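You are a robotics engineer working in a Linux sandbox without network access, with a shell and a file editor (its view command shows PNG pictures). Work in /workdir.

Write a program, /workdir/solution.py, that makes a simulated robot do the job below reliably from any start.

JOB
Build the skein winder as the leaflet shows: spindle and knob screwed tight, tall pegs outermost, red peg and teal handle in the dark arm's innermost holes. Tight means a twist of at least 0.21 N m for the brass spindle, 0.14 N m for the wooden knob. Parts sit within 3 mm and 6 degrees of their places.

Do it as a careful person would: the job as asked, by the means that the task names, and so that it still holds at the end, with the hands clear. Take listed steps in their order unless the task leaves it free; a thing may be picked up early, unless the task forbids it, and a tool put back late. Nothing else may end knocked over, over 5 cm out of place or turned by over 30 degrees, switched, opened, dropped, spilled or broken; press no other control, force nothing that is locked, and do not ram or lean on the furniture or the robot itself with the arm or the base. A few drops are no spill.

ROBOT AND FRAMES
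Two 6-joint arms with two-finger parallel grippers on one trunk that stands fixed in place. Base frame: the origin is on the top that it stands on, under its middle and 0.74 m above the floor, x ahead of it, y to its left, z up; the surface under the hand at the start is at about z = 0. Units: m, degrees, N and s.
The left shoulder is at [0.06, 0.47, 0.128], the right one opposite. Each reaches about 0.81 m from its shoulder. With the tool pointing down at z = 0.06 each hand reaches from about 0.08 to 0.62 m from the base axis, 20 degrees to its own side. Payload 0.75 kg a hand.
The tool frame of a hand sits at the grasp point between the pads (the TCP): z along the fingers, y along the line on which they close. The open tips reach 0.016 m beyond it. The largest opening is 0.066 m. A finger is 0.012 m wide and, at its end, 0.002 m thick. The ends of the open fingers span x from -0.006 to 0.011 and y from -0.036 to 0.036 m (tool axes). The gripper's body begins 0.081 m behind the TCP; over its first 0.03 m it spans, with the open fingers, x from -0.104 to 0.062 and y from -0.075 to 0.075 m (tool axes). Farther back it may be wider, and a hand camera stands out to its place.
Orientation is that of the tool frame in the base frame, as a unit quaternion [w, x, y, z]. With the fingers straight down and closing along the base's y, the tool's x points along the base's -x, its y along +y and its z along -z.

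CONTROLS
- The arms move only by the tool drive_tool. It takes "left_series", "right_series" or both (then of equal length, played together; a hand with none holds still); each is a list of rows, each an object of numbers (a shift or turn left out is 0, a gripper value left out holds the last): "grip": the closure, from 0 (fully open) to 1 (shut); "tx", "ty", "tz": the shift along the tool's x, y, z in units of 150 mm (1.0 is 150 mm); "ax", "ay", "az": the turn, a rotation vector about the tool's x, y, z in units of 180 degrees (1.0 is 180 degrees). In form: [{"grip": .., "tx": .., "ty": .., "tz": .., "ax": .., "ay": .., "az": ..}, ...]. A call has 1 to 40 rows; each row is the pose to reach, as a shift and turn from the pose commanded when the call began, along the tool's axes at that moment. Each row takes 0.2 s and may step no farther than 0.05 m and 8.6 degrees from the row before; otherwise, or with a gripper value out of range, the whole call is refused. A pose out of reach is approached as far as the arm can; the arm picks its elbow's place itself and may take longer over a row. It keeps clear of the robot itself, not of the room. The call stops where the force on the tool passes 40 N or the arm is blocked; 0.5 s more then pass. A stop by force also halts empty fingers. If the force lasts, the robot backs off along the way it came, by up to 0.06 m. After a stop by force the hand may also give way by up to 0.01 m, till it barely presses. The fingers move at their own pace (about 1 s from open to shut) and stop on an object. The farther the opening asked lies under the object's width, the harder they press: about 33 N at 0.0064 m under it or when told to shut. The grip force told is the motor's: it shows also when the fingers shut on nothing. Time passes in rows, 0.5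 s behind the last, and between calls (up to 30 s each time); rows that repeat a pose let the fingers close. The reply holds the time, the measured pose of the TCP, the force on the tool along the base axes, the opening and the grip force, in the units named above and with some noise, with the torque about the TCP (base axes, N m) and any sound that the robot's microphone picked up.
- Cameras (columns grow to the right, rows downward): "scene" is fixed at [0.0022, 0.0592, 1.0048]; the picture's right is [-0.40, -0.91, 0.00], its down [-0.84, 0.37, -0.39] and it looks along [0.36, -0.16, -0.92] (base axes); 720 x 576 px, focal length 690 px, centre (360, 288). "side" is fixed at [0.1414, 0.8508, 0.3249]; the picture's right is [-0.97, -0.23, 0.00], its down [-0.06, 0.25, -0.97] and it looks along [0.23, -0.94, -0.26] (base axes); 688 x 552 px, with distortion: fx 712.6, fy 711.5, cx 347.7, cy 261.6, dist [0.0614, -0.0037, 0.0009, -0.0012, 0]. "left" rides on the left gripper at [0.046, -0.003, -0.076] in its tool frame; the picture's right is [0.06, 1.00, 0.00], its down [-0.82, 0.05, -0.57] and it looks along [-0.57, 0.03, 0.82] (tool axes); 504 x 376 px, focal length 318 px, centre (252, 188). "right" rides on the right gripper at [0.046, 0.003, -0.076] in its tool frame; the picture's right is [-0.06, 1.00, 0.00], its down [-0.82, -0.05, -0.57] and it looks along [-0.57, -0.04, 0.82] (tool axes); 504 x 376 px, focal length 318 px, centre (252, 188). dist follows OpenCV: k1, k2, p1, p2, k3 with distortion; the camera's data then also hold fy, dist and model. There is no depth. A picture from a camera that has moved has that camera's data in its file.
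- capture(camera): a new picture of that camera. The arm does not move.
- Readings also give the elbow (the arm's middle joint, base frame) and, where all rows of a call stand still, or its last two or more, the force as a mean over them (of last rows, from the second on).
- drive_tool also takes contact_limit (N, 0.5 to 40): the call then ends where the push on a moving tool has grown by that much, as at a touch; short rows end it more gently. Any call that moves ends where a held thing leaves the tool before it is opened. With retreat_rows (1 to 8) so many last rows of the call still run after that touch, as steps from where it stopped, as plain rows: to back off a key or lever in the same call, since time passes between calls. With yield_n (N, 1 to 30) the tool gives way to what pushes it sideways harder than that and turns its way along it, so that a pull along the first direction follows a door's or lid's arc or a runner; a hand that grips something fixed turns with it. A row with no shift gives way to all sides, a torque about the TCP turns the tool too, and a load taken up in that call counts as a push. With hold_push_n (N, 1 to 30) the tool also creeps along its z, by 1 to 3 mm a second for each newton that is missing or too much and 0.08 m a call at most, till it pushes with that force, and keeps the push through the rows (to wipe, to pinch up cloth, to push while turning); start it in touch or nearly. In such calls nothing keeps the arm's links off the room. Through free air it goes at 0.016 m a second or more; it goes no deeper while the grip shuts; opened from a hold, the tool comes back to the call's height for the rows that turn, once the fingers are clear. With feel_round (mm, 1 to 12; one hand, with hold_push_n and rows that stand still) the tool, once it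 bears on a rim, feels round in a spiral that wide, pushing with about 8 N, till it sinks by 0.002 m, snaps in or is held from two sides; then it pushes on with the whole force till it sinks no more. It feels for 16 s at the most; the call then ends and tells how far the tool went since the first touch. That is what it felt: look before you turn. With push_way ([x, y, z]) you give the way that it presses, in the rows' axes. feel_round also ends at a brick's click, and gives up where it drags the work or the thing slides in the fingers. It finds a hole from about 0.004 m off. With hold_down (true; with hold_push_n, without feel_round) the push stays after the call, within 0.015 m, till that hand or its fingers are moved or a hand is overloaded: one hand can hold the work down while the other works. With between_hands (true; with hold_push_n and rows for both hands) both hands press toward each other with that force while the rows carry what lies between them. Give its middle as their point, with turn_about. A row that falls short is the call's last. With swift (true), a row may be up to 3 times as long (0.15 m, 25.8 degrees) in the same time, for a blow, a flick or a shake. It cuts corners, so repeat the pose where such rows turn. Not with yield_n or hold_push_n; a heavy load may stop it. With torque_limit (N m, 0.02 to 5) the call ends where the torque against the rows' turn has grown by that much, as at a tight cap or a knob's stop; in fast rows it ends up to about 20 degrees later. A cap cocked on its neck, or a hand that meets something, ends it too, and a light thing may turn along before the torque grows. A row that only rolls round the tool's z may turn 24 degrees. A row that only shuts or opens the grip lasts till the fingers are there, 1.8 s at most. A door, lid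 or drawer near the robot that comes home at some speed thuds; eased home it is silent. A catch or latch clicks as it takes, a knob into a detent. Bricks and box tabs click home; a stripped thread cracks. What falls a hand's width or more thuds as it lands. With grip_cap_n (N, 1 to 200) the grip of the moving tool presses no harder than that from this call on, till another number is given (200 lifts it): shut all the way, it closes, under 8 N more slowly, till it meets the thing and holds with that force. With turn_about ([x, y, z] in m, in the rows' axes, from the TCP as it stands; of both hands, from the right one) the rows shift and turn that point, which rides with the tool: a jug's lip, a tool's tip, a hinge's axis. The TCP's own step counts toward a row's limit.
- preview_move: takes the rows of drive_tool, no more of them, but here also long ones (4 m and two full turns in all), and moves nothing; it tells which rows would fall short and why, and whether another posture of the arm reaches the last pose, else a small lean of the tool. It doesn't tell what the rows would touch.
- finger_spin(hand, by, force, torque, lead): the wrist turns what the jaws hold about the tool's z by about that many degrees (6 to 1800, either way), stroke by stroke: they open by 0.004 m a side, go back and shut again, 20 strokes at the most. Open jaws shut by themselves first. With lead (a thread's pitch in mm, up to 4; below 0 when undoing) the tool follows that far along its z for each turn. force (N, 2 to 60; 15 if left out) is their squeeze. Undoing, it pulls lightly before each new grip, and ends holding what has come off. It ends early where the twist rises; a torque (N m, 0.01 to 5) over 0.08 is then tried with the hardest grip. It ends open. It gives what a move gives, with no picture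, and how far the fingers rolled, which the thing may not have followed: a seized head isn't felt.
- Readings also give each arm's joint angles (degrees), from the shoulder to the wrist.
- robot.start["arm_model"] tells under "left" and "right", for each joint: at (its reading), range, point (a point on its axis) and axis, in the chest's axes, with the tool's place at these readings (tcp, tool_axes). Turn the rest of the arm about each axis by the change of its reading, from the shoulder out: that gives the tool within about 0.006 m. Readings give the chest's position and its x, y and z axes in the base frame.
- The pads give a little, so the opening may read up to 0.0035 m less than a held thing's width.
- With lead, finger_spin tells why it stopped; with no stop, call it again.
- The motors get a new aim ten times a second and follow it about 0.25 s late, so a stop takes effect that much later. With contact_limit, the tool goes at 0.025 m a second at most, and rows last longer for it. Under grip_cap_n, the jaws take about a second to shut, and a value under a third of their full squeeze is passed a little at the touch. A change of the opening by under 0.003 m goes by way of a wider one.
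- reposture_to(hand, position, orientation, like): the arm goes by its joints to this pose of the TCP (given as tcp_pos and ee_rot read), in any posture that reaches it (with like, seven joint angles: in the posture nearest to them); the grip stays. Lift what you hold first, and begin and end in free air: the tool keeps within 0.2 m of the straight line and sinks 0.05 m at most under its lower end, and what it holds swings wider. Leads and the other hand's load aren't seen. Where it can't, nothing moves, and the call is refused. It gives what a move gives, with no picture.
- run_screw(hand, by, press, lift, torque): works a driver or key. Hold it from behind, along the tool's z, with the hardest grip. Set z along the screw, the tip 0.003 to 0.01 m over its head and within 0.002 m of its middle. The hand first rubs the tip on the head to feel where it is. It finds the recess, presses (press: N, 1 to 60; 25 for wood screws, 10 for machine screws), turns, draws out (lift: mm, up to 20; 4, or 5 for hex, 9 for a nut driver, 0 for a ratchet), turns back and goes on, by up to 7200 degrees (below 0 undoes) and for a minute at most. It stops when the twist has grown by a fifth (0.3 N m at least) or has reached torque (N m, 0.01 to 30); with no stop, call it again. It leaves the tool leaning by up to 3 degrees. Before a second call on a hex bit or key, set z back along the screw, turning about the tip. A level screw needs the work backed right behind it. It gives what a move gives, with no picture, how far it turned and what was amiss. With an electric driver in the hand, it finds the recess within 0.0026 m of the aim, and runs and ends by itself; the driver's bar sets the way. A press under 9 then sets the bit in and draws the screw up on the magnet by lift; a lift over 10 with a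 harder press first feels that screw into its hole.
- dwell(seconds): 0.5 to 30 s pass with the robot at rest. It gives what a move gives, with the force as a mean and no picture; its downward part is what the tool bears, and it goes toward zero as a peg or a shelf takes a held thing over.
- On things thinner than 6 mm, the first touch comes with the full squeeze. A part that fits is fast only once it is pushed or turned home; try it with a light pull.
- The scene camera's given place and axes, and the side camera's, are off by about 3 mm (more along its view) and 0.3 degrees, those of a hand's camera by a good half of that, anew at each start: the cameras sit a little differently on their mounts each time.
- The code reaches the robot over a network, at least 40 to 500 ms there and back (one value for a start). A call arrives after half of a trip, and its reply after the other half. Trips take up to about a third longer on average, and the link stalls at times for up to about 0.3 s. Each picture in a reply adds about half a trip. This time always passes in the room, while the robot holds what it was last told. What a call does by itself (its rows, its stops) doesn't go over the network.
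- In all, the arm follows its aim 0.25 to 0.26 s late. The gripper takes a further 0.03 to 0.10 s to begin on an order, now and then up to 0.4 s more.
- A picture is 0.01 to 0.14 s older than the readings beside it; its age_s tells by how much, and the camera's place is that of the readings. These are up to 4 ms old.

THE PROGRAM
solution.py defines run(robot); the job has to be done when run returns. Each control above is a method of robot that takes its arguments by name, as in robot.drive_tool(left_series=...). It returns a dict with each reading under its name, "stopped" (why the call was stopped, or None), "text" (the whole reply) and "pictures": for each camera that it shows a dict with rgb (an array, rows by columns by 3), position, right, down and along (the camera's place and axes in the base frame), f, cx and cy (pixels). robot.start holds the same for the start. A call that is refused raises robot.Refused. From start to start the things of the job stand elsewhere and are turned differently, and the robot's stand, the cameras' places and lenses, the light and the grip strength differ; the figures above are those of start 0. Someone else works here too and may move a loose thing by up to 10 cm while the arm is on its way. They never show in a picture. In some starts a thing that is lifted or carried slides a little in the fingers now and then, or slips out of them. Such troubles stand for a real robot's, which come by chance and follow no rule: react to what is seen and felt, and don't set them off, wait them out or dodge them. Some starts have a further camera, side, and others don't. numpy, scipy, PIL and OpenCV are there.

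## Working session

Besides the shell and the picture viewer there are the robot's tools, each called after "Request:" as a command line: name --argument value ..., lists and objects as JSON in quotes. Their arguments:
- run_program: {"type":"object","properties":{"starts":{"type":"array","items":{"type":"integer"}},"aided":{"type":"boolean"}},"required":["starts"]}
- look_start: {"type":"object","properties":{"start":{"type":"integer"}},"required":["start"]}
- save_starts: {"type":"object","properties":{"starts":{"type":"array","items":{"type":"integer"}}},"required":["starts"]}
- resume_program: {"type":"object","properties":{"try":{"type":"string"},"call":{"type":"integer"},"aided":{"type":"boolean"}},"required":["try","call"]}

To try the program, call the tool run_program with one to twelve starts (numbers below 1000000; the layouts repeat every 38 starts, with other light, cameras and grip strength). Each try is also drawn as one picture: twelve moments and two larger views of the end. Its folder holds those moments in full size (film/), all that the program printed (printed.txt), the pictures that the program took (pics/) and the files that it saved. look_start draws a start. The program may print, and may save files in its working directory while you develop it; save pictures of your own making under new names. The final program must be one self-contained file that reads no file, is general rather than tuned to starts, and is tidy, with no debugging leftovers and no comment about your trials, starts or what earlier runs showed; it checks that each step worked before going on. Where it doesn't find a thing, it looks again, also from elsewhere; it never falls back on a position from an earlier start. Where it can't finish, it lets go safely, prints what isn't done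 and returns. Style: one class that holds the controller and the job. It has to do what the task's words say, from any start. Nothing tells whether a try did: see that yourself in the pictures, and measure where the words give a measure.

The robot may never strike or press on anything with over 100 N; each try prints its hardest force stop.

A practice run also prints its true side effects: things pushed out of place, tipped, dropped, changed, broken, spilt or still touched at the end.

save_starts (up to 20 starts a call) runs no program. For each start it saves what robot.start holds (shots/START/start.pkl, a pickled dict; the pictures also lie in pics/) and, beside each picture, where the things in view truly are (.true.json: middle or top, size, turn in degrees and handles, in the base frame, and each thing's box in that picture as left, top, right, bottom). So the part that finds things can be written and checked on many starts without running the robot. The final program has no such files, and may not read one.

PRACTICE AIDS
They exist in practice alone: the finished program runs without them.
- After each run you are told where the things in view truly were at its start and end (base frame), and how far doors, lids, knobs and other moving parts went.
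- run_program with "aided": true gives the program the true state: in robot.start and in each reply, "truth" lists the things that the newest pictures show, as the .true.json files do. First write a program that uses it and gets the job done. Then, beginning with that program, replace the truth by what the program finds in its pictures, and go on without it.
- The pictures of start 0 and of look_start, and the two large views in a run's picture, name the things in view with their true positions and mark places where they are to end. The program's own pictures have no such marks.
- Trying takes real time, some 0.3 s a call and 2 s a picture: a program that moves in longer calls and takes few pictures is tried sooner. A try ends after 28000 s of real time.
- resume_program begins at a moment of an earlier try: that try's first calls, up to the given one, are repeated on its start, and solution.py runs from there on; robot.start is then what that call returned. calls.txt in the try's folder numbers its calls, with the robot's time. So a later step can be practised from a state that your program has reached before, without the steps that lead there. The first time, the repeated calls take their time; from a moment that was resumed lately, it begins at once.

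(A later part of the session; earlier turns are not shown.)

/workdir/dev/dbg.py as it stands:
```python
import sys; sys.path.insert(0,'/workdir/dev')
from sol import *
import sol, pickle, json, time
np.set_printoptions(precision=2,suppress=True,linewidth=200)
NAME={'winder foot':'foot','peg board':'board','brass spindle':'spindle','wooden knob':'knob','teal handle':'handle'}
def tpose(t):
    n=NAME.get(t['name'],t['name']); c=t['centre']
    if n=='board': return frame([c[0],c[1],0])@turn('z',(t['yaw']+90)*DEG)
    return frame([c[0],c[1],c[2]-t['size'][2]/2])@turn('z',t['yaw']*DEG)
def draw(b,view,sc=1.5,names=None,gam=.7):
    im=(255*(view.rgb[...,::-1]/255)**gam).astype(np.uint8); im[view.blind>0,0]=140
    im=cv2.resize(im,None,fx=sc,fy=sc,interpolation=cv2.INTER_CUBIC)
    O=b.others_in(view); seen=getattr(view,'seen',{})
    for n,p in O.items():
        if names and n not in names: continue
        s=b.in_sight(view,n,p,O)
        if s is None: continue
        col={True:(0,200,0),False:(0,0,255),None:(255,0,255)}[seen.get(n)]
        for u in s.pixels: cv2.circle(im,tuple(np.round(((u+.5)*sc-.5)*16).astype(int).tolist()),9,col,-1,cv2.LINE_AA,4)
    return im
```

```bash
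cd /workdir; cat src/e_skill.py; cat dev/harness.py
```

```text
    # ------------------------------------------------------------ picking

    def stance(self, hand, tool, opening, points, load=None):
        """The cost of working at a tool pose and of rising from it, or None if that cannot be done."""
        leeway = 0.008 if self.arms[hand].holds else 0
        upright = tool[2, 2] < -0.45 and apply(tool, TIP_EDGE)[:, 2].min() > -leeway
        joints = self.reach(hand, tool) if upright else None
        if joints is None or self.reach(hand, shift(z=0.055 if load else 0.025) @ tool) is None:
            return None
        room = min(self.clearance(shift(z=up) @ tool, opening, points, load) for up in (0, 0.04))
        if room < 0.006 - leeway:
            return None
        return (3 * max(0, 1 - room / 0.035) ** 2 + 0.25 * abs(joints[5]) + 0.2 * abs(joints[3])
                + 2 * max(0, 0.6 - joints[4]) + 4 * max(0, 1 - joints[2]) + 0.5 * (1 + tool[2, 2]))

    def best_spin(self, hand, name, pose, hold, points, opening, carried):
        """Of the turns that leave a part looking the same, the one that suits the arm best, with its cost."""
        spins = np.arange(0, 360, 15) * DEG
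        if name in BARS or name in WASHERS and self.nodes[name].parent == "board" and not carried:
            spins = np.add.outer((0, np.pi), (0,) if name in BARS else np.arange(-30, 31, 15) * DEG).ravel()
        elif abs(pose[2, 2]) < 0.7:
            spins = heading(pose[2]) - heading(hold[:3, 1]) + np.array([-1, 1]) * np.pi / 2
        load = (SHAPES[name], inv(hold)) if carried else None
        costs = [self.stance(hand, pose @ turn("z", spin) @ hold, opening, points, load) for spin in spins]
        stiff = 0.4 * (carried and name in PEGS)
        return min(((cost + stiff * abs(np.sin(spin)), spin) for cost, spin in zip(costs, spins) if cost is not None),
                   default=(np.inf, 0))

    def spin_for(self, hand, step):
        """The best turn of the held part at its place, with its cost."""
        name, points = step.part, self.obstacles(hand, self.bed_of(step))
        return self.best_spin(hand, name, self.pose(step.on) @ step.place, inv(self.nodes[name].local), points,
                              2 * SHAPES[name].side + NARROW_GAP, True)

    def holder_of(self, name):
        return next((hand for hand in HANDS if self.nodes[name].parent == hand + " tool"), None)

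    def plan_pick(self, step):
        """The hand, grasp (in the part's frame) and opening that suit both picking the part up and putting it in."""
        name, target = step.part, self.pose(step.on) @ step.place
        if hand := self.holder_of(name):
            return SimpleNamespace(cost=self.spin_for(hand, step)[0], hand=hand, grasp=None)
        best, width, parent = SimpleNamespace(cost=np.inf), 2 * SHAPES[name].side, self.nodes[name].parent
        from_above = step.on and (name == "knob" or name == "spindle" and parent == step.on)
        for hand in HANDS:
            here = self.obstacles(hand, [name, *(self.bed_of(step) if parent in self.built else [])])
            there = self.obstacles(hand, [name, *self.bed_of(step)])
            holds = holds_on(name)[:1 if from_above else None]
            for gap, (cost, hold) in itertools.product((WIDE_GAP, NARROW_GAP), holds):
                cost += 1.5 * (gap == NARROW_GAP)
                if cost < best.cost:
                    pick, spin = self.best_spin(hand, name, self.pose(name), hold, here, width + gap, False)
                    cost += pick
                if cost < best.cost:
                    cost += self.best_spin(hand, name, target, hold, there, width + NARROW_GAP, True)[0]
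                if cost < best.cost:
                    best = SimpleNamespace(cost=cost, hand=hand, grasp=turn("z", spin) @ hold, opening=width + gap)
        return best

    def confirm(self, hand, name):
        """Makes sure by a picture that a part is where the plan has it."""
        view = self.look(hand)
        if not view.seen.get(name) and not self.track(view, name, 3):
            self.nodes[name].lost = True
            self.find(view, name)
            raise Setback(f"the {name} is not where it was")

    def close_in(self, hand, goal, stages):
        """Brings the open fingers toward a grasp, along the tool's axis."""
        for away in stages:
            self.line(hand, goal @ shift(z=-away), step=0.006)
            self.settle(hand, goal @ shift(z=-away), within=2 * MM, height=1.5 * MM + away / 4, tries=3)

    def close_on(self, hand, goal, stages):
        self.close_in(hand, goal, stages)
        self.trim(hand, shift(z=(self.tool(hand) - goal)[2, 3]) @ goal, [0, 0, 0.008])
        self.set_fingers(hand, 0)

    def grip(self, name, plan):
        hand, grasp = plan.hand, plan.grasp
        self.park(HANDS[hand == "left"])
        back = self.pose(name) @ grasp @ shift(z=-0.055)
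        if self.reach(hand, back) is None:
            back = self.raised(hand, self.pose(name) @ grasp, 0.04)
        self.travel(hand, back)
        self.confirm(hand, name)
        self.set_fingers(hand, plan.opening, grip_cap_n=FULL_GRIP)
        self.close_in(hand, self.pose(name) @ grasp, (0.028,))
        self.confirm(hand, name)
        self.close_on(hand, self.pose(name) @ grasp, (0.012, 0))
        self.take_hold(hand, name, grasp)

    def take_hold(self, hand, name, grasp):
        """The shut fingers have centred the part and squared it to themselves."""
        arm = self.arms[hand]
        if not -0.0075 < arm.opening - 2 * SHAPES[name].side < 0.003:
            self.shake(name, 3)
            raise Setback(f"the fingers missed the {name}")
        arm.holds, arm.held_width = name, arm.opening
        self.attach(name, hand + " tool")
        node = self.nodes[name]
        across = node.local[:3, :3] @ grasp[:3, 1]
        node.local = screw(np.r_[0, 0, 0, np.cross(across, [0, 1, 0])]) @ node.local
        node.local = shift(y=-apply(node.local, grasp[:3, 3])[1]) @ node.local
        self.loosen(name, self.tool(hand), spread((0.4, 0.15, 0.5), (0.4, 0.6, 0.3)), keep=(1, 0, 1, 0, 1, 0))

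    def lift(self, hand, height):
        """Raises the hand, straight up as far as the arm allows."""
        start = self.tool(hand)
        poses = [self.raised(hand, start, rise) for rise in np.linspace(0, height, int(height / 0.008) + 2)[1:]]
        self.follow(hand, [self.joints_for(hand, pose) for pose in poses], step=0.01, rest=1)

    # ------------------------------------------------------------ placing

    def goal_for(self, step, lift=0.0, aside=(0, 0)):
        """The tool pose that puts the held part so far above its place."""
        return self.pose(step.on) @ shift(*aside, lift) @ step.place @ step.spin @ inv(self.nodes[step.part].local)

    def height_of(self, step):
        return (self.pose(step.part) - self.pose(step.on) @ step.place)[2, 3]

    def carry(self, hand, step):
        """Brings the held part over its place, turned as suits the arm."""
        cost, spin = self.spin_for(hand, step)
        if np.isinf(cost):
            raise Setback(f"there is no room for the {step.part}")
        step.spin = turn("z", spin)
        self.travel(hand, self.goal_for(step, step.gate + 0.03))

    def bed_of(self, step):
        """The parts that the hand may come close to in this step."""
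        return [name for name in self.built if name not in PEGS and step.on]

    def sink(self, hand, step, force, spot, lowest):
        """Lowers the held part to a height or until it bears with this force; keeps it on aim while it is free."""
        arm = self.arms[hand]
        for count in range(30):
            height = self.height_of(step)
            if count == 0 or height > step.gate + 0.002 and abs(arm.push) < TOUCH and step.on:
                self.trim(hand, self.goal_for(step, min(height, step.gate), spot), self.nodes[step.part].local[:3, 3])
            if arm.push > force and count or self.height_of(step) < lowest + MM:
                return
            if height > step.gate - 0.003 or arm.push > TOUCH or step.part in PEGS:
                self.dip(hand, 0.002 if abs(arm.push) < TOUCH else 0.003)
            else:
                self.line(hand, shift(z=-0.004) @ self.tool(hand), step=0.002, kick=0)

    def sits(self, step, height):
        """Whether the part is upright at its place and at most so far above it."""
        pose, place = self.pose(step.part), self.pose(step.on) @ step.place
        aside = np.hypot(*(pose - place)[:2, 3])
        return (self.height_of(step) < height and aside < (1.5 if step.part == "knob" else 3.5) * MM
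                and pose[:3, 2] @ place[:3, 2] > np.cos(9 * DEG))

    def hover(self, hand, step):
        """Holds the part just over its place, by pictures of both."""
        if self.height_of(step) < step.gate + 0.005:
            self.bear(hand, SLACK)
            self.lift(hand, step.gate + 0.018 - self.height_of(step))
        if self.sight_joint(hand, step) is False:
            raise Setback("the winder is not where it was")
        self.line(hand, self.goal_for(step, step.gate + 0.008), step=0.004)
        if not self.sight_joint(hand, step) and step.on:
            raise Setback("the winder cannot be seen")
        self.step_note("hover", hand, step)

    def seat(self, hand, step):
        """Lowers the held part into its place; where it bears on a rim, tries again and then the spots around."""
        for attempt, spot in enumerate(SEARCH):
            if self.height_of(step) > step.gate - 0.004 or attempt % 5 == 0:
                self.hover(hand, step)
            self.sink(hand, step, min(5 + attempt, 10), spot, -0.006)
            self.step_note("sunk", hand, step)
            if step.on is None:
                return
            self.bear(hand, 1.5)
            self.sight_joint(hand, step)
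            self.step_note("seen", hand, step)
            if self.sits(step, step.snug + 0.6 * MM * attempt * (step.part in WASHERS)):
                return
        raise Setback(f"the {step.part} does not go in")

    def plug(self, hand, step):
        """Lowers a loosely held peg partway into its hole, from where it slides home when it is let go.

        The winder's arms tip at a touch, and shake their pegs out if they spring back."""
        self.set_fingers(hand, 0, grip_cap_n=LOOSE_GRIP)
        for spot in SEARCH:
            self.hover(hand, step)
            level = (self.pose("spindle") @ shift(z=0.046) - self.pose(step.on) @ step.place)[2, 3]
            self.sink(hand, step, TOUCH + 1, spot, level + 0.004)
            self.step_note("sunk", hand, step)
            self.sight_joint(hand, step)
            self.step_note("seen", hand, step)
            if self.sits(step, step.snug):
                return
            self.dip(hand, -0.016, step=0.001)
        raise Setback(f"the {step.part} does not go in")

    def rocking(self):
        """Whether the winder moves between two pictures."""
        first = self.view_of("scene", self.robot.capture(camera="scene")["pictures"]["scene"])
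        self.robot.dwell(seconds=0.5)
        second = self.view_of("scene", self.robot.capture(camera="scene")["pictures"]["scene"])
        change = cv2.GaussianBlur(first.tone - second.tone, (0, 0), 1.5)
        change = np.abs(change - np.median(change, (0, 1))).max(2)
        winder = (self.covered(second, self.built) > 0) & (second.blind == 0)
        self.step_note("stir %.3f %.3f %d" % (np.percentile(change[winder], 98), np.percentile(change[::3, ::3], 90), winder.sum()), "left", None)
        return False

    def steady(self):
        """Stops the arms from rocking: presses them flat on both sides of the knob and lets up slowly."""
        centre = frame(self.pose("spindle")[:3, 3]) @ turn("z", heading(self.pose("pale arm")[:3, 0]))
        points, options = self.obstacles(HANDS[0], self.bed_of(self.steps[-1])), []
        for hand, yaw in itertools.product(HANDS, (np.pi / 2, -np.pi / 2)):
            goal = centre @ pointing((0, 0, 0.057 + FINGER_TIP), yaw)
            if (cost := self.stance(hand, goal, 0.05, points)) is not None:
                options.append((cost + 5 * np.linalg.norm((self.tool(hand) - goal)[:3, 3]), hand, goal))
        if options:
            _, hand, goal = min(options, key=lambda option: option[0])
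            self.park(HANDS[hand == "left"])
            self.travel(hand, self.raised(hand, goal, 0.04))
            self.line(hand, shift(z=0.002) @ goal, step=0.008, grip=1 - 0.05 / FULL_OPENING)
            self.bear(hand, 8)
            self.step_note("steadied", hand, None)
            self.dip(hand, -0.016, step=0.001)
            self.lift(hand, 0.04)

    def sight_joint(self, hand, step):
        """Takes a picture of the held part and of the work under it: True if that is seen, False if it is missing."""
        if step.on:
            self.shake(step.on, 1.5 if step.part in PEGS else 1)
        view = self.look(hand)
        if view.seen.get(step.part) is False and not any(self.track(view, step.part, bold) for bold in (4, 8, 16)):
            if step.on and self.height_of(step) > step.gate + 0.015:
                raise Setback(f"the {step.part} has slipped in the fingers")
        bars = [name for name in self.built[::-1] if name in BARS and step.on]
        if any(view.seen.get(name) or self.track(view, name, 4) for name in bars):
            return True
        return False if False in map(view.seen.get, bars) else None

    def step_note(self, *a):
        pass

    def let_go(self, hand, step):
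        """Takes the weight off the held part and opens the fingers as far as there is room."""
        name, width = step.part, 2 * SHAPES[step.part].side
        if name not in PEGS or step.on is None:
            self.bear(hand, SLACK)
        tool, points = self.tool(hand), self.obstacles(hand, self.bed_of(step))
        gap = next((gap for gap in (0.03, WIDE_GAP) if self.clearance(tool, width + gap, points) > 0.012), NARROW_GAP)
        self.attach(name, step.on)
        self.arms[hand].holds = None
        self.set_fingers(hand, width + gap, grip_cap_n=FULL_GRIP)

    def release(self, hand, step):
        """Leaves the held part at its place and checks by a picture how it sits."""
        name = step.part
        self.let_go(hand, step)
        if step.on:
            sunk = self.height_of(step) if name in TIGHT else 0
            tilt = 4 if name in WASHERS or name in PEGS else 1
            self.add(name, step.on, shift(z=sunk) @ step.place @ step.spin, spread((0.5, 0.5, 2), (tilt, tilt, 0.5)))
        else:
            place = self.pose(name) @ inv(step.place @ step.spin)
            self.add(name, None, shift(*place[:2, 3]) @ turn("z", heading(place[:3, 0])) @ step.place @ step.spin,
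                     np.zeros(6))
        self.shake(name)
        top = apply(self.pose(name), SHAPES[name].cloud)[:, 2].max()
        if self.tool(hand)[2, 2] > -0.9:
            self.line(hand, self.tool(hand) @ shift(z=-0.025), step=0.008)
        self.lift(hand, max(top + 0.012 - self.lowest(hand, self.tool(hand)), 0.035))
        self.confirm(hand, name)
        self.step_note("released", hand, step)
        if step.on and not self.sits(step, step.play):
            raise Setback(f"the {name} does not sit as it should")

    # ------------------------------------------------------------ screwing

    def roll(self, hand, angle, step, rest=0, **options):
        """Turns the last joint alone; tells whether it got through."""
        count = int(abs(angle) / (150 * DEG)) + 1
        shares = np.pad(np.linspace(0, angle / count, int(abs(angle) / count / step) + 2)[1:], (0, rest), "edge")
        for _ in range(count):
            reply = self.robot.drive_tool(**{hand + "_series": [{"az": share / np.pi} for share in shares]}, **options)
            self.digest(hand, reply, self.arms[hand].aim @ turn("z", angle / count))
            if self.halted:
                return False
        return True

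    def regrip(self, hand, step):
        """Lets go of a part that stands in its thread, winds the wrist back and grips the part again."""
        name, arm = step.part, self.arms[hand]
        self.let_go(hand, step)
        self.add(name, step.on, step.place @ shift(z=self.height_of(step)), spread((0.3, 0.3, 1), 0.3))
        self.line(hand, shift(z=0.012) @ self.tool(hand))
        self.roll(hand, -ROLL_SPAN - arm.joints[5], 22 * DEG)
        self.shake(step.on)
        self.look(hand)
        grasp = frame(self.pose(name)[:3, 3]) @ turn("z", heading(-self.tool(hand)[:3, 0])) @ holds_on(name)[0][1]
        self.close_on(hand, grasp, (0,))
        arm.holds = name
        self.attach(name, hand + " tool")
        self.step_note("regripped", hand, step)

    def screw_home(self, hand, step):
        """Runs the held part down its thread, stroke by stroke, and tightens it; tells whether it got tight."""
        arm = self.arms[hand]
        for _ in range(14):
            self.bear(hand, 5)
            stopped = not self.roll(hand, ROLL_SPAN - arm.joints[5], 8 * DEG, torque_limit=0.1)
            self.regrip(hand, step)
            if stopped:
                if self.tighten(hand, TIGHT[step.part] + 0.11):
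                    return True
                self.regrip(hand, step)
        return False

    def tighten(self, hand, twist):
        """Turns on in small steps, bearing down so that the foot cannot turn along, until the twist is reached."""
        felt, lags = [0], []
        for count in range(25):
            if count % 5 == 0:
                self.bear(hand, 18 + 0.4 * count)
            self.roll(hand, 4 * DEG, 2 * DEG, rest=4)
            felt.append(self.reply[hand + "_ft_torque"][2])
            lags.append("%.2f/%.1f" % (felt[-1], (arm_joints(inv(frame(SHOULDER[hand])) @ self.arms[hand].aim)[5] - self.arms[hand].joints[5]) / DEG))
            if min(felt[-2:]) > twist:
                break
        self.step_note("tight %s" % " ".join(lags), hand, None)
        self.roll(hand, -twist_of(inv(self.arms[hand].reading) @ self.arms[hand].aim)[5], 2 * DEG)
        return min(felt[-2:]) > twist

from dbg import *
import os, traceback
class Proxy:
    def __init__(s,r,n=0): s._r=r; s.start=r.start; s.Refused=r.Refused; s.n=n; s.truth={}; s.f=open('calls.log','w'); s.last=None
    def __getattr__(s,k):
        def f(**kw):
            s.n+=1; r=getattr(s._r,k)(**kw); s.last=r
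            T=r.get('truth') or []
            if T:
                cur={}
                for t in T: cur.setdefault(t['name'],[]).append((*np.round(np.array(t['centre'])*1000).astype(int).tolist(),t.get('yaw'),t.get('tilt')))
                ch={n:v for n,v in cur.items() if s.truth.get(n)!=v}; s.truth.update(cur)
                if ch:
                    with open('truth.log','a') as f: print(s.n,' '.join(f'{n}:{v}' for n,v in ch.items()),file=f)
            m=[l for l in r.get('text','').split('\n') if l.startswith('heard') or 'leant' in l]
            if m:
                with open('log.txt','a') as f: print(s.n,'MSG',*m,file=f)
            a={x:(len(v) if x.endswith('series') else v) for x,v in kw.items()}
            s.f.write(f"{s.n} {k} {a} :: {r.get('text','')[:1500] if k!='capture' else ''}\n"); s.f.flush()
            return r
        return f
class Dev(WinderBuilder):
    def log(s,*a):
        with open('log.txt','a') as f: print(s.robot.n,*a,file=f)
    def noted(s,view,name,fit):
        if not hasattr(view,'fits'): view.fits={}
        if fit is not None and name in s.nodes and not s.nodes[name].lost: fit.sur=s.surprise(view.camera,name,fit)
        view.fits[name]=fit
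    def look(s,camera):
        before={n:s.pose(n) for n in s.parts()}; t0=s.pose(camera if camera=='scene' else camera+' tool')
        v=super().look(camera); d=(s.pose(camera if camera=='scene' else camera+' tool')-t0)[:3,3]/MM
        s.log('LOOK',camera,d.round(1),' '.join(f"{n[:2]+n[-1]}{'' if v.seen.get(n) else '!' if v.seen.get(n) is False else '?'}:{f.score:.2f}/{getattr(f,'sur',0):.0f}/c{f.colour*10:.0f}" for n,f in getattr(v,'fits',{}).items() if f))
        cv2.imwrite(f'o_{s.robot.n:04d}_{camera}.jpg',draw(s,v,1 if camera=='scene' else 1.5))
        return v
    def settle(s,hand,goal,point=(0,0,0),within=.5*MM,height=1.5*MM,tries=10):
        n=s.robot.n; r=super().settle(hand,goal,point,within,height,tries); t=s.tool(hand)
        if within<2*MM: s.log(' settle',hand[0],s.robot.n-n,r,((apply(t,point)-apply(goal,point))/MM).round(1),(twist_of(inv(goal)@t)[3:]/DEG).round(1))
        return r
    def drive(s,hand,aims,**k):
        r=super().drive(hand,aims,**k)
        if not r: s.log('STOP',s.halted)
        return r
    def save(s,tag):
        d={k:v for k,v in s.__dict__.items() if k!='robot' and not callable(v)}; d['reply']={k:v for k,v in s.reply.items() if k!='pictures'}
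        pickle.dump((s.robot.n,d),open(f'state_{tag}.pkl','wb'))
    @classmethod
    def load(c,robot,f):
        n,d=pickle.load(open(f,'rb')); s=c.__new__(c); s.__dict__.update(d); s.robot=Proxy(robot,n); return s
    def state(s,hand,tag=''):
        r=s.reply; n=s.arms[hand].holds
        s.log(tag,'F',r[hand+'_ft_force'],'T',r[hand+'_ft_torque'],'w',r[hand+'_gripper_width'],r[hand+'_finger_force'],'lag',((s.arms[hand].aim-s.arms[hand].reading)[:3,3]/MM).round(1),r['stopped'] or '')
    def off(s,name,parent,place,tag=''):
        t=twist_of(s.offset_of(name,parent,place)); s.log(tag,name,'off',(t[:3]/MM).round(1),(t[3:]/DEG).round(1)); return t
    def text(s,tag=''):
        s.log(tag,' | '.join(l for l in s.reply['text'].split('\n') if not l.startswith(('left_','right_','chest','t:'))))
    def call(s,hand,fn,/,**k):
        s.digest(hand,getattr(s.robot,fn)(**k)); s.text(fn); s.state(hand)
    def step_note(s,tag,hand,step):
        r=s.reply; txt=''
        if step is not None:
            t=twist_of(inv(s.pose(step.on)@step.place@step.spin)@s.pose(step.part)); txt='%.1f %.1f z%.1f r%.0f %.0f %.0f'%(*t[:3]/MM,*t[3:]/DEG)
            if tag=='regripped': txt='z%.1f'%(t[2]/MM)
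            txt+=' P%.0f'%s.arms[hand].push
        s.log('.',tag,txt)
    def plan_note(s,name,p,direct):
        g=p.grasp
        s.log('PART',name,p.hand[0],'held' if g is None else '%.0f z%.0f g%.0f'%(np.arccos(np.clip(-g[2,2],-1,1))/DEG*np.sign(-g[2,0]),g[2,3]/MM,(p.opening-2*SHAPES[name].side)/MM),'c%.1f'%p.cost,'' if direct else 'REST')
    def truth(s,*names):
        T={}
        for c in ('scene',):
            for i,t in enumerate(s.robot.capture(camera=c)['truth']): T[t['name'],i]=t
        s.log('TRUE',[(k[-5:],t['centre'],t['yaw'],t['tilt']) for (k,i),t in T.items() if NAME.get(k,k) in names])
    watch=False
    def calm_note(s,n=3):
        last=None; worst=0
        for k in range(n+1):
            r=s.robot.dwell(seconds=0.5); T=[(t['yaw'],t['tilt']) for t in r.get('truth',[]) if t['name'] in ('tall peg','red peg','teal handle')]
            if last==T: break
            last=T; worst=max([worst]+[t[1] for t in T])
        else: k=99
        s.log('. CALM',k,worst); return k
    def install(s,step):
        super().install(step)
        if step.part in PEGS and s.watch:
            s.rocking()
            if s.calm_note()==99: s.steady(); s.rocking(); s.calm_note()
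        s.log('DONE',step.part,'t=%.0f'%s.reply['t']); s.save(step.part.replace(' ','_'))
def guarded(body):
    def run(robot):
        b=Dev(Proxy(robot))
        try: body(b)
        except Exception as e:
            b.log('EXC',repr(e),' < '.join(f'{f.name}:{f.lineno}' for f in traceback.extract_tb(e.__traceback__)[::-1][:4])); b.save('exc')
    return run
def offline(path):
    n,d=pickle.load(open(path,'rb')); s=Dev.__new__(Dev); s.__dict__.update(d); s.robot=SimpleNamespace(n=n); return s
```

```bash
cd /workdir; cp -r src dev/src_bak3; cat dev/rig.py dev/t16.py dev/ed.py dev/dbg.py dev/t10.py; cat dev/sm dev/pg; ls runs | tail -30
```

```text
from harness import *
import re,ast,glob
from PIL import Image
def calls(run): return {int(m[1]):(m[2],m[3],m[4]) for m in re.finditer(r'^(\d+) (\w+) (\{.*?\}) :: (.*?)(?=^\d+ \w+ \{|\Z)',open(f'/workdir/runs/{run}/calls.log').read(),re.S|re.M)}
def picture(run,n,C):
    F=sorted(glob.glob(f'/workdir/runs/{run}/pics/*.json'),key=lambda f:int(f.split('/')[-1].split('_')[0]))
    caps=[k for k in C if C[k][0]=='capture']; f=F[len(F)-len(caps)+caps.index(n)]
    p=json.load(open(f)); p['rgb']=np.array(Image.open(f[:-4]+'png').convert('RGB')); return f.split('_')[-1][:-5],p
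def true_at(run,n):
    S={}
    for l in open(f'/workdir/runs/{run}/truth.log'):
        if int(l.split()[0])>n: break
        for m in re.finditer(r'([a-z][a-z ]+):(\[.*?\])',l): S[m[1]]=ast.literal_eval(m[2])
    return S
def at(run,state,n,C=None):
    """the builder of a saved state, with the arms as at call n, and that call's view"""
    b=offline(f'/workdir/runs/{run}/state_{state}.pkl'); C=C or calls(run); b.log=lambda *a:None
    k=max(k for k in C if k<n and C[k][0]!='capture')
    for m in re.finditer(r'^((?:left|right)_[a-z_ ]+): (.*)$',C[k][2],re.M): b.reply[m[1]]=ast.literal_eval(m[2])
    for h in HANDS: b.read(h); b.drift(h,1)
    cam,p=picture(run,n,C)
    return b,b.view_of(cam,p)
from rig import *
ims=[]
for run,n in (('036_start1',925),('036_start24',839),('036_start24',848)):
    b,v=at(run,'knob',n); b.nodes['tall peg 1'].lost=True; b.take_in(v); b.take_in(v)
    s=b.steps[8]; b.add(s.part,s.on,s.place,spread((0.5,0.5,2),(4,4,.5))); b.nodes[s.part].lost=False
    O=b.others_in(v); S=b.in_sight(v,s.part,O[s.part],O); x0,y0=np.maximum(S.pixels.min(0)-25,0).astype(int)
    raw=cv2.resize(v.rgb[y0:y0+130,x0:x0+110,::-1].astype(np.uint8),None,fx=3,fy=3,interpolation=cv2.INTER_CUBIC)
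    o,c=find_edges(v,S.pixels,S.normals,3); print(run,n,np.percentile(c,[10,30,50,70,90]))
    r=b.track(v,s.part); f=v.fits[s.part]; print(r,f.score,f.edges,twist_of(inv(O[s.part])@f.pose)/np.repeat([MM,DEG],3))
    e=np.sqrt(b.edge_map(v,1)[...,[0,2]].sum(2))[y0:y0+130,x0:x0+110]
    ims.append(np.vstack([raw,cv2.resize(np.repeat(np.clip(e*1000,0,255).astype(np.uint8)[...,None],3,2),None,fx=3,fy=3)]))
cv2.imwrite('v.png',np.hstack(ims))
def sub(f,a,b,c=1):
    f='/workdir/src/'+f; s=open(f).read(); assert s.count(a)>=1,(f,a); open(f,'w').write(s.replace(a,b,c))
def between(f,a,b,new):
    f='/workdir/src/'+f; s=open(f).read(); i=s.index(a); j=s.index(b,i) if b else len(s); open(f,'w').write(s[:i]+new+s[j:])
import sys; sys.path.insert(0,'/workdir/dev')
from sol import *
import sol, pickle, json, time
np.set_printoptions(precision=2,suppress=True,linewidth=200)
NAME={'winder foot':'foot','peg board':'board','brass spindle':'spindle','wooden knob':'knob','teal handle':'handle'}
def tpose(t):
    n=NAME.get(t['name'],t['name']); c=t['centre']
    if n=='board': return frame([c[0],c[1],0])@turn('z',(t['yaw']+90)*DEG)
    return frame([c[0],c[1],c[2]-t['size'][2]/2])@turn('z',t['yaw']*DEG)
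def draw(b,view,sc=1.5,names=None,gam=.7):
    im=(255*(view.rgb[...,::-1]/255)**gam).astype(np.uint8); im[view.blind>0,0]=140
    im=cv2.resize(im,None,fx=sc,fy=sc,interpolation=cv2.INTER_CUBIC)
    O=b.others_in(view); seen=getattr(view,'seen',{})
    for n,p in O.items():
        if names and n not in names: continue
        s=b.in_sight(view,n,p,O)
        if s is None: continue
        col={True:(0,200,0),False:(0,0,255),None:(255,0,255)}[seen.get(n)]
        for u in s.pixels: cv2.circle(im,tuple(np.round(((u+.5)*sc-.5)*16).astype(int).tolist()),9,col,-1,cv2.LINE_AA,4)
    return im
# planner feasibility on all layouts
from dbg import *
from lay2 import truth
from t6 import layout
def setup(st):
    class R: start=pickle.load(open(f'../shots/{st}/start.pkl','rb'))
    b=WinderBuilder(R); v=b.view_of('scene',R.start['pictures']['scene']); b.find_all(v); b.map_clutter(v)
    P=layout(st); T={NAME.get(t['name'],t['name']):t for t in truth(st)}
    if not b.known('board'):
        b.add('board',None,P['board'],spread(1,1)); b.stock_board(v)
    for n in BARS+SMALL_PARTS:
        if n not in P: continue
        t=T[n]
        if n in BARS or t['tilt']==0: b.add(n,None,shift(z=max(t['foot_top_z'][0],0))@P[n] if n in SMALL_PARTS else P[n],spread(1,1)); b.nodes[n].lost=False
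        elif t['tilt']==180: b.add(n,None,P[n]@SHAPES[n].rests[1],spread(1,1))
    b.clutter=b.clutter[(b.clutter[:,0]>.45)|(b.clutter[:,1]>.35)]
    for h in HANDS: b.arms[h].opening=.066
    return b
def lean(g): return int(round(np.arccos(np.clip(-g[2,2],-1,1))/DEG*np.sign(-g[2,0]+1e-9)))
if __name__=='__main__':
  for st in [int(a) for a in sys.argv[1:]] or range(38):
    b=setup(st); out=[]; t0=time.time()
    miss=[n for n in SHAPES if not b.known(n)]
    if set(miss)-{'leaflet'}: print(st,'missing',miss); continue
    b.steps[0].place=b.choose_site()
    D=lambda p: f'{p.hand[0]}{lean(p.grasp)}{"n" if p.opening<2*SHAPES[n].side+.01 else ""}/{p.cost:.1f}' if p.cost<99 else 'NONE'
    for s in b.steps:
        n=s.part
        if n=='pale arm': s.place=b.choose_heading()
        def aside(o):
            m=b.resting_step(o); p=b.plan_pick(m); out.append(f'{o.part[:2]+o.part[-1]}:rest_{D(p)}')
            if p.cost<99: b.add(o.part,None,m.place,spread(1,1))
            return p.cost<99
        b.set_aside=aside; b.examine=lambda n:None
        if n in BARS: b.make_room(s)
        for k in range(3):
            p=b.plan_pick(s)
            if p.cost<99 or not aside(s): break
        if p.cost>2.3: out.append(f'{n[:2]+n[-1]}:{D(p)}')
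        b.add(n,s.on,s.place,spread(.3,.3)); b.built.append(n)
    if out or miss: print(st,miss or '',' '.join(out),'%.0fs'%(time.time()-t0),flush=True)
#!/bin/bash
# sm RUNGLOB [from] [to]: log without looks
for d in /workdir/runs/$1*/; do echo "== $d"; grep -v -E ' settle|LOOK' $d/log.txt | awk -v f=${2:-0} -v t=${3:-99999} '$1>=f && $1<=t' | sed -E 's/ +/ /g; s/ \. / /; s/hover/H/; s/sunk/S/; s/seen/L/; s/regripped/R/; s/; the commanded.*//; s/stopped in row//' | cut -c1-${W:-150} | awk '/PART|EXC/{printf "\n"} {printf "%s | ", $0} END{print ""}'; done
#!/bin/bash
# pg RUN...: peg phase, compact
for r in "$@"; do d=/workdir/runs/$r; echo "== $r"; awk '/PART tall peg 1/{p=1} p' $d/log.txt | grep -v -E ' settle|LOOK|DONE' | sed -E 's/ +/ /g; s/ \. / /; s/^[0-9]+ (hover|seen|released|stir|CALM)/\1/; s/hover/H/; s/sunk/S/; s/seen/L/; s/released/R/; s/tall peg /T/; s/ r-?[0-9]+ -?[0-9]+ -?[0-9]+//; s/ g16//; s/ P-?[0-3]( |$)//; s/SETBACK/SB/; s/(stir [0-9.]+ [0-9.]+) [0-9]+/\1/; s/^(R.*) P.*/\1/' | cut -c1-${W:-60} | awk '/PART|EXC/{printf "\n"} {printf "%s|", $0} END{print ""}' | cut -c1-${C:-260}; done
028_start19
029_start0
029_start19
029_start7
030_start30
031_start0
031_start30
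031_start4
031_start8
032_start4
033_start4
034_start1
034_start19
034_start2
034_start5
034_start7
035_start1
035_start19
035_start2
035_start5
035_start7
036_start1
036_start10
036_start13
036_start19
036_start22
036_start24
036_start5
036_start7
037_start3
```

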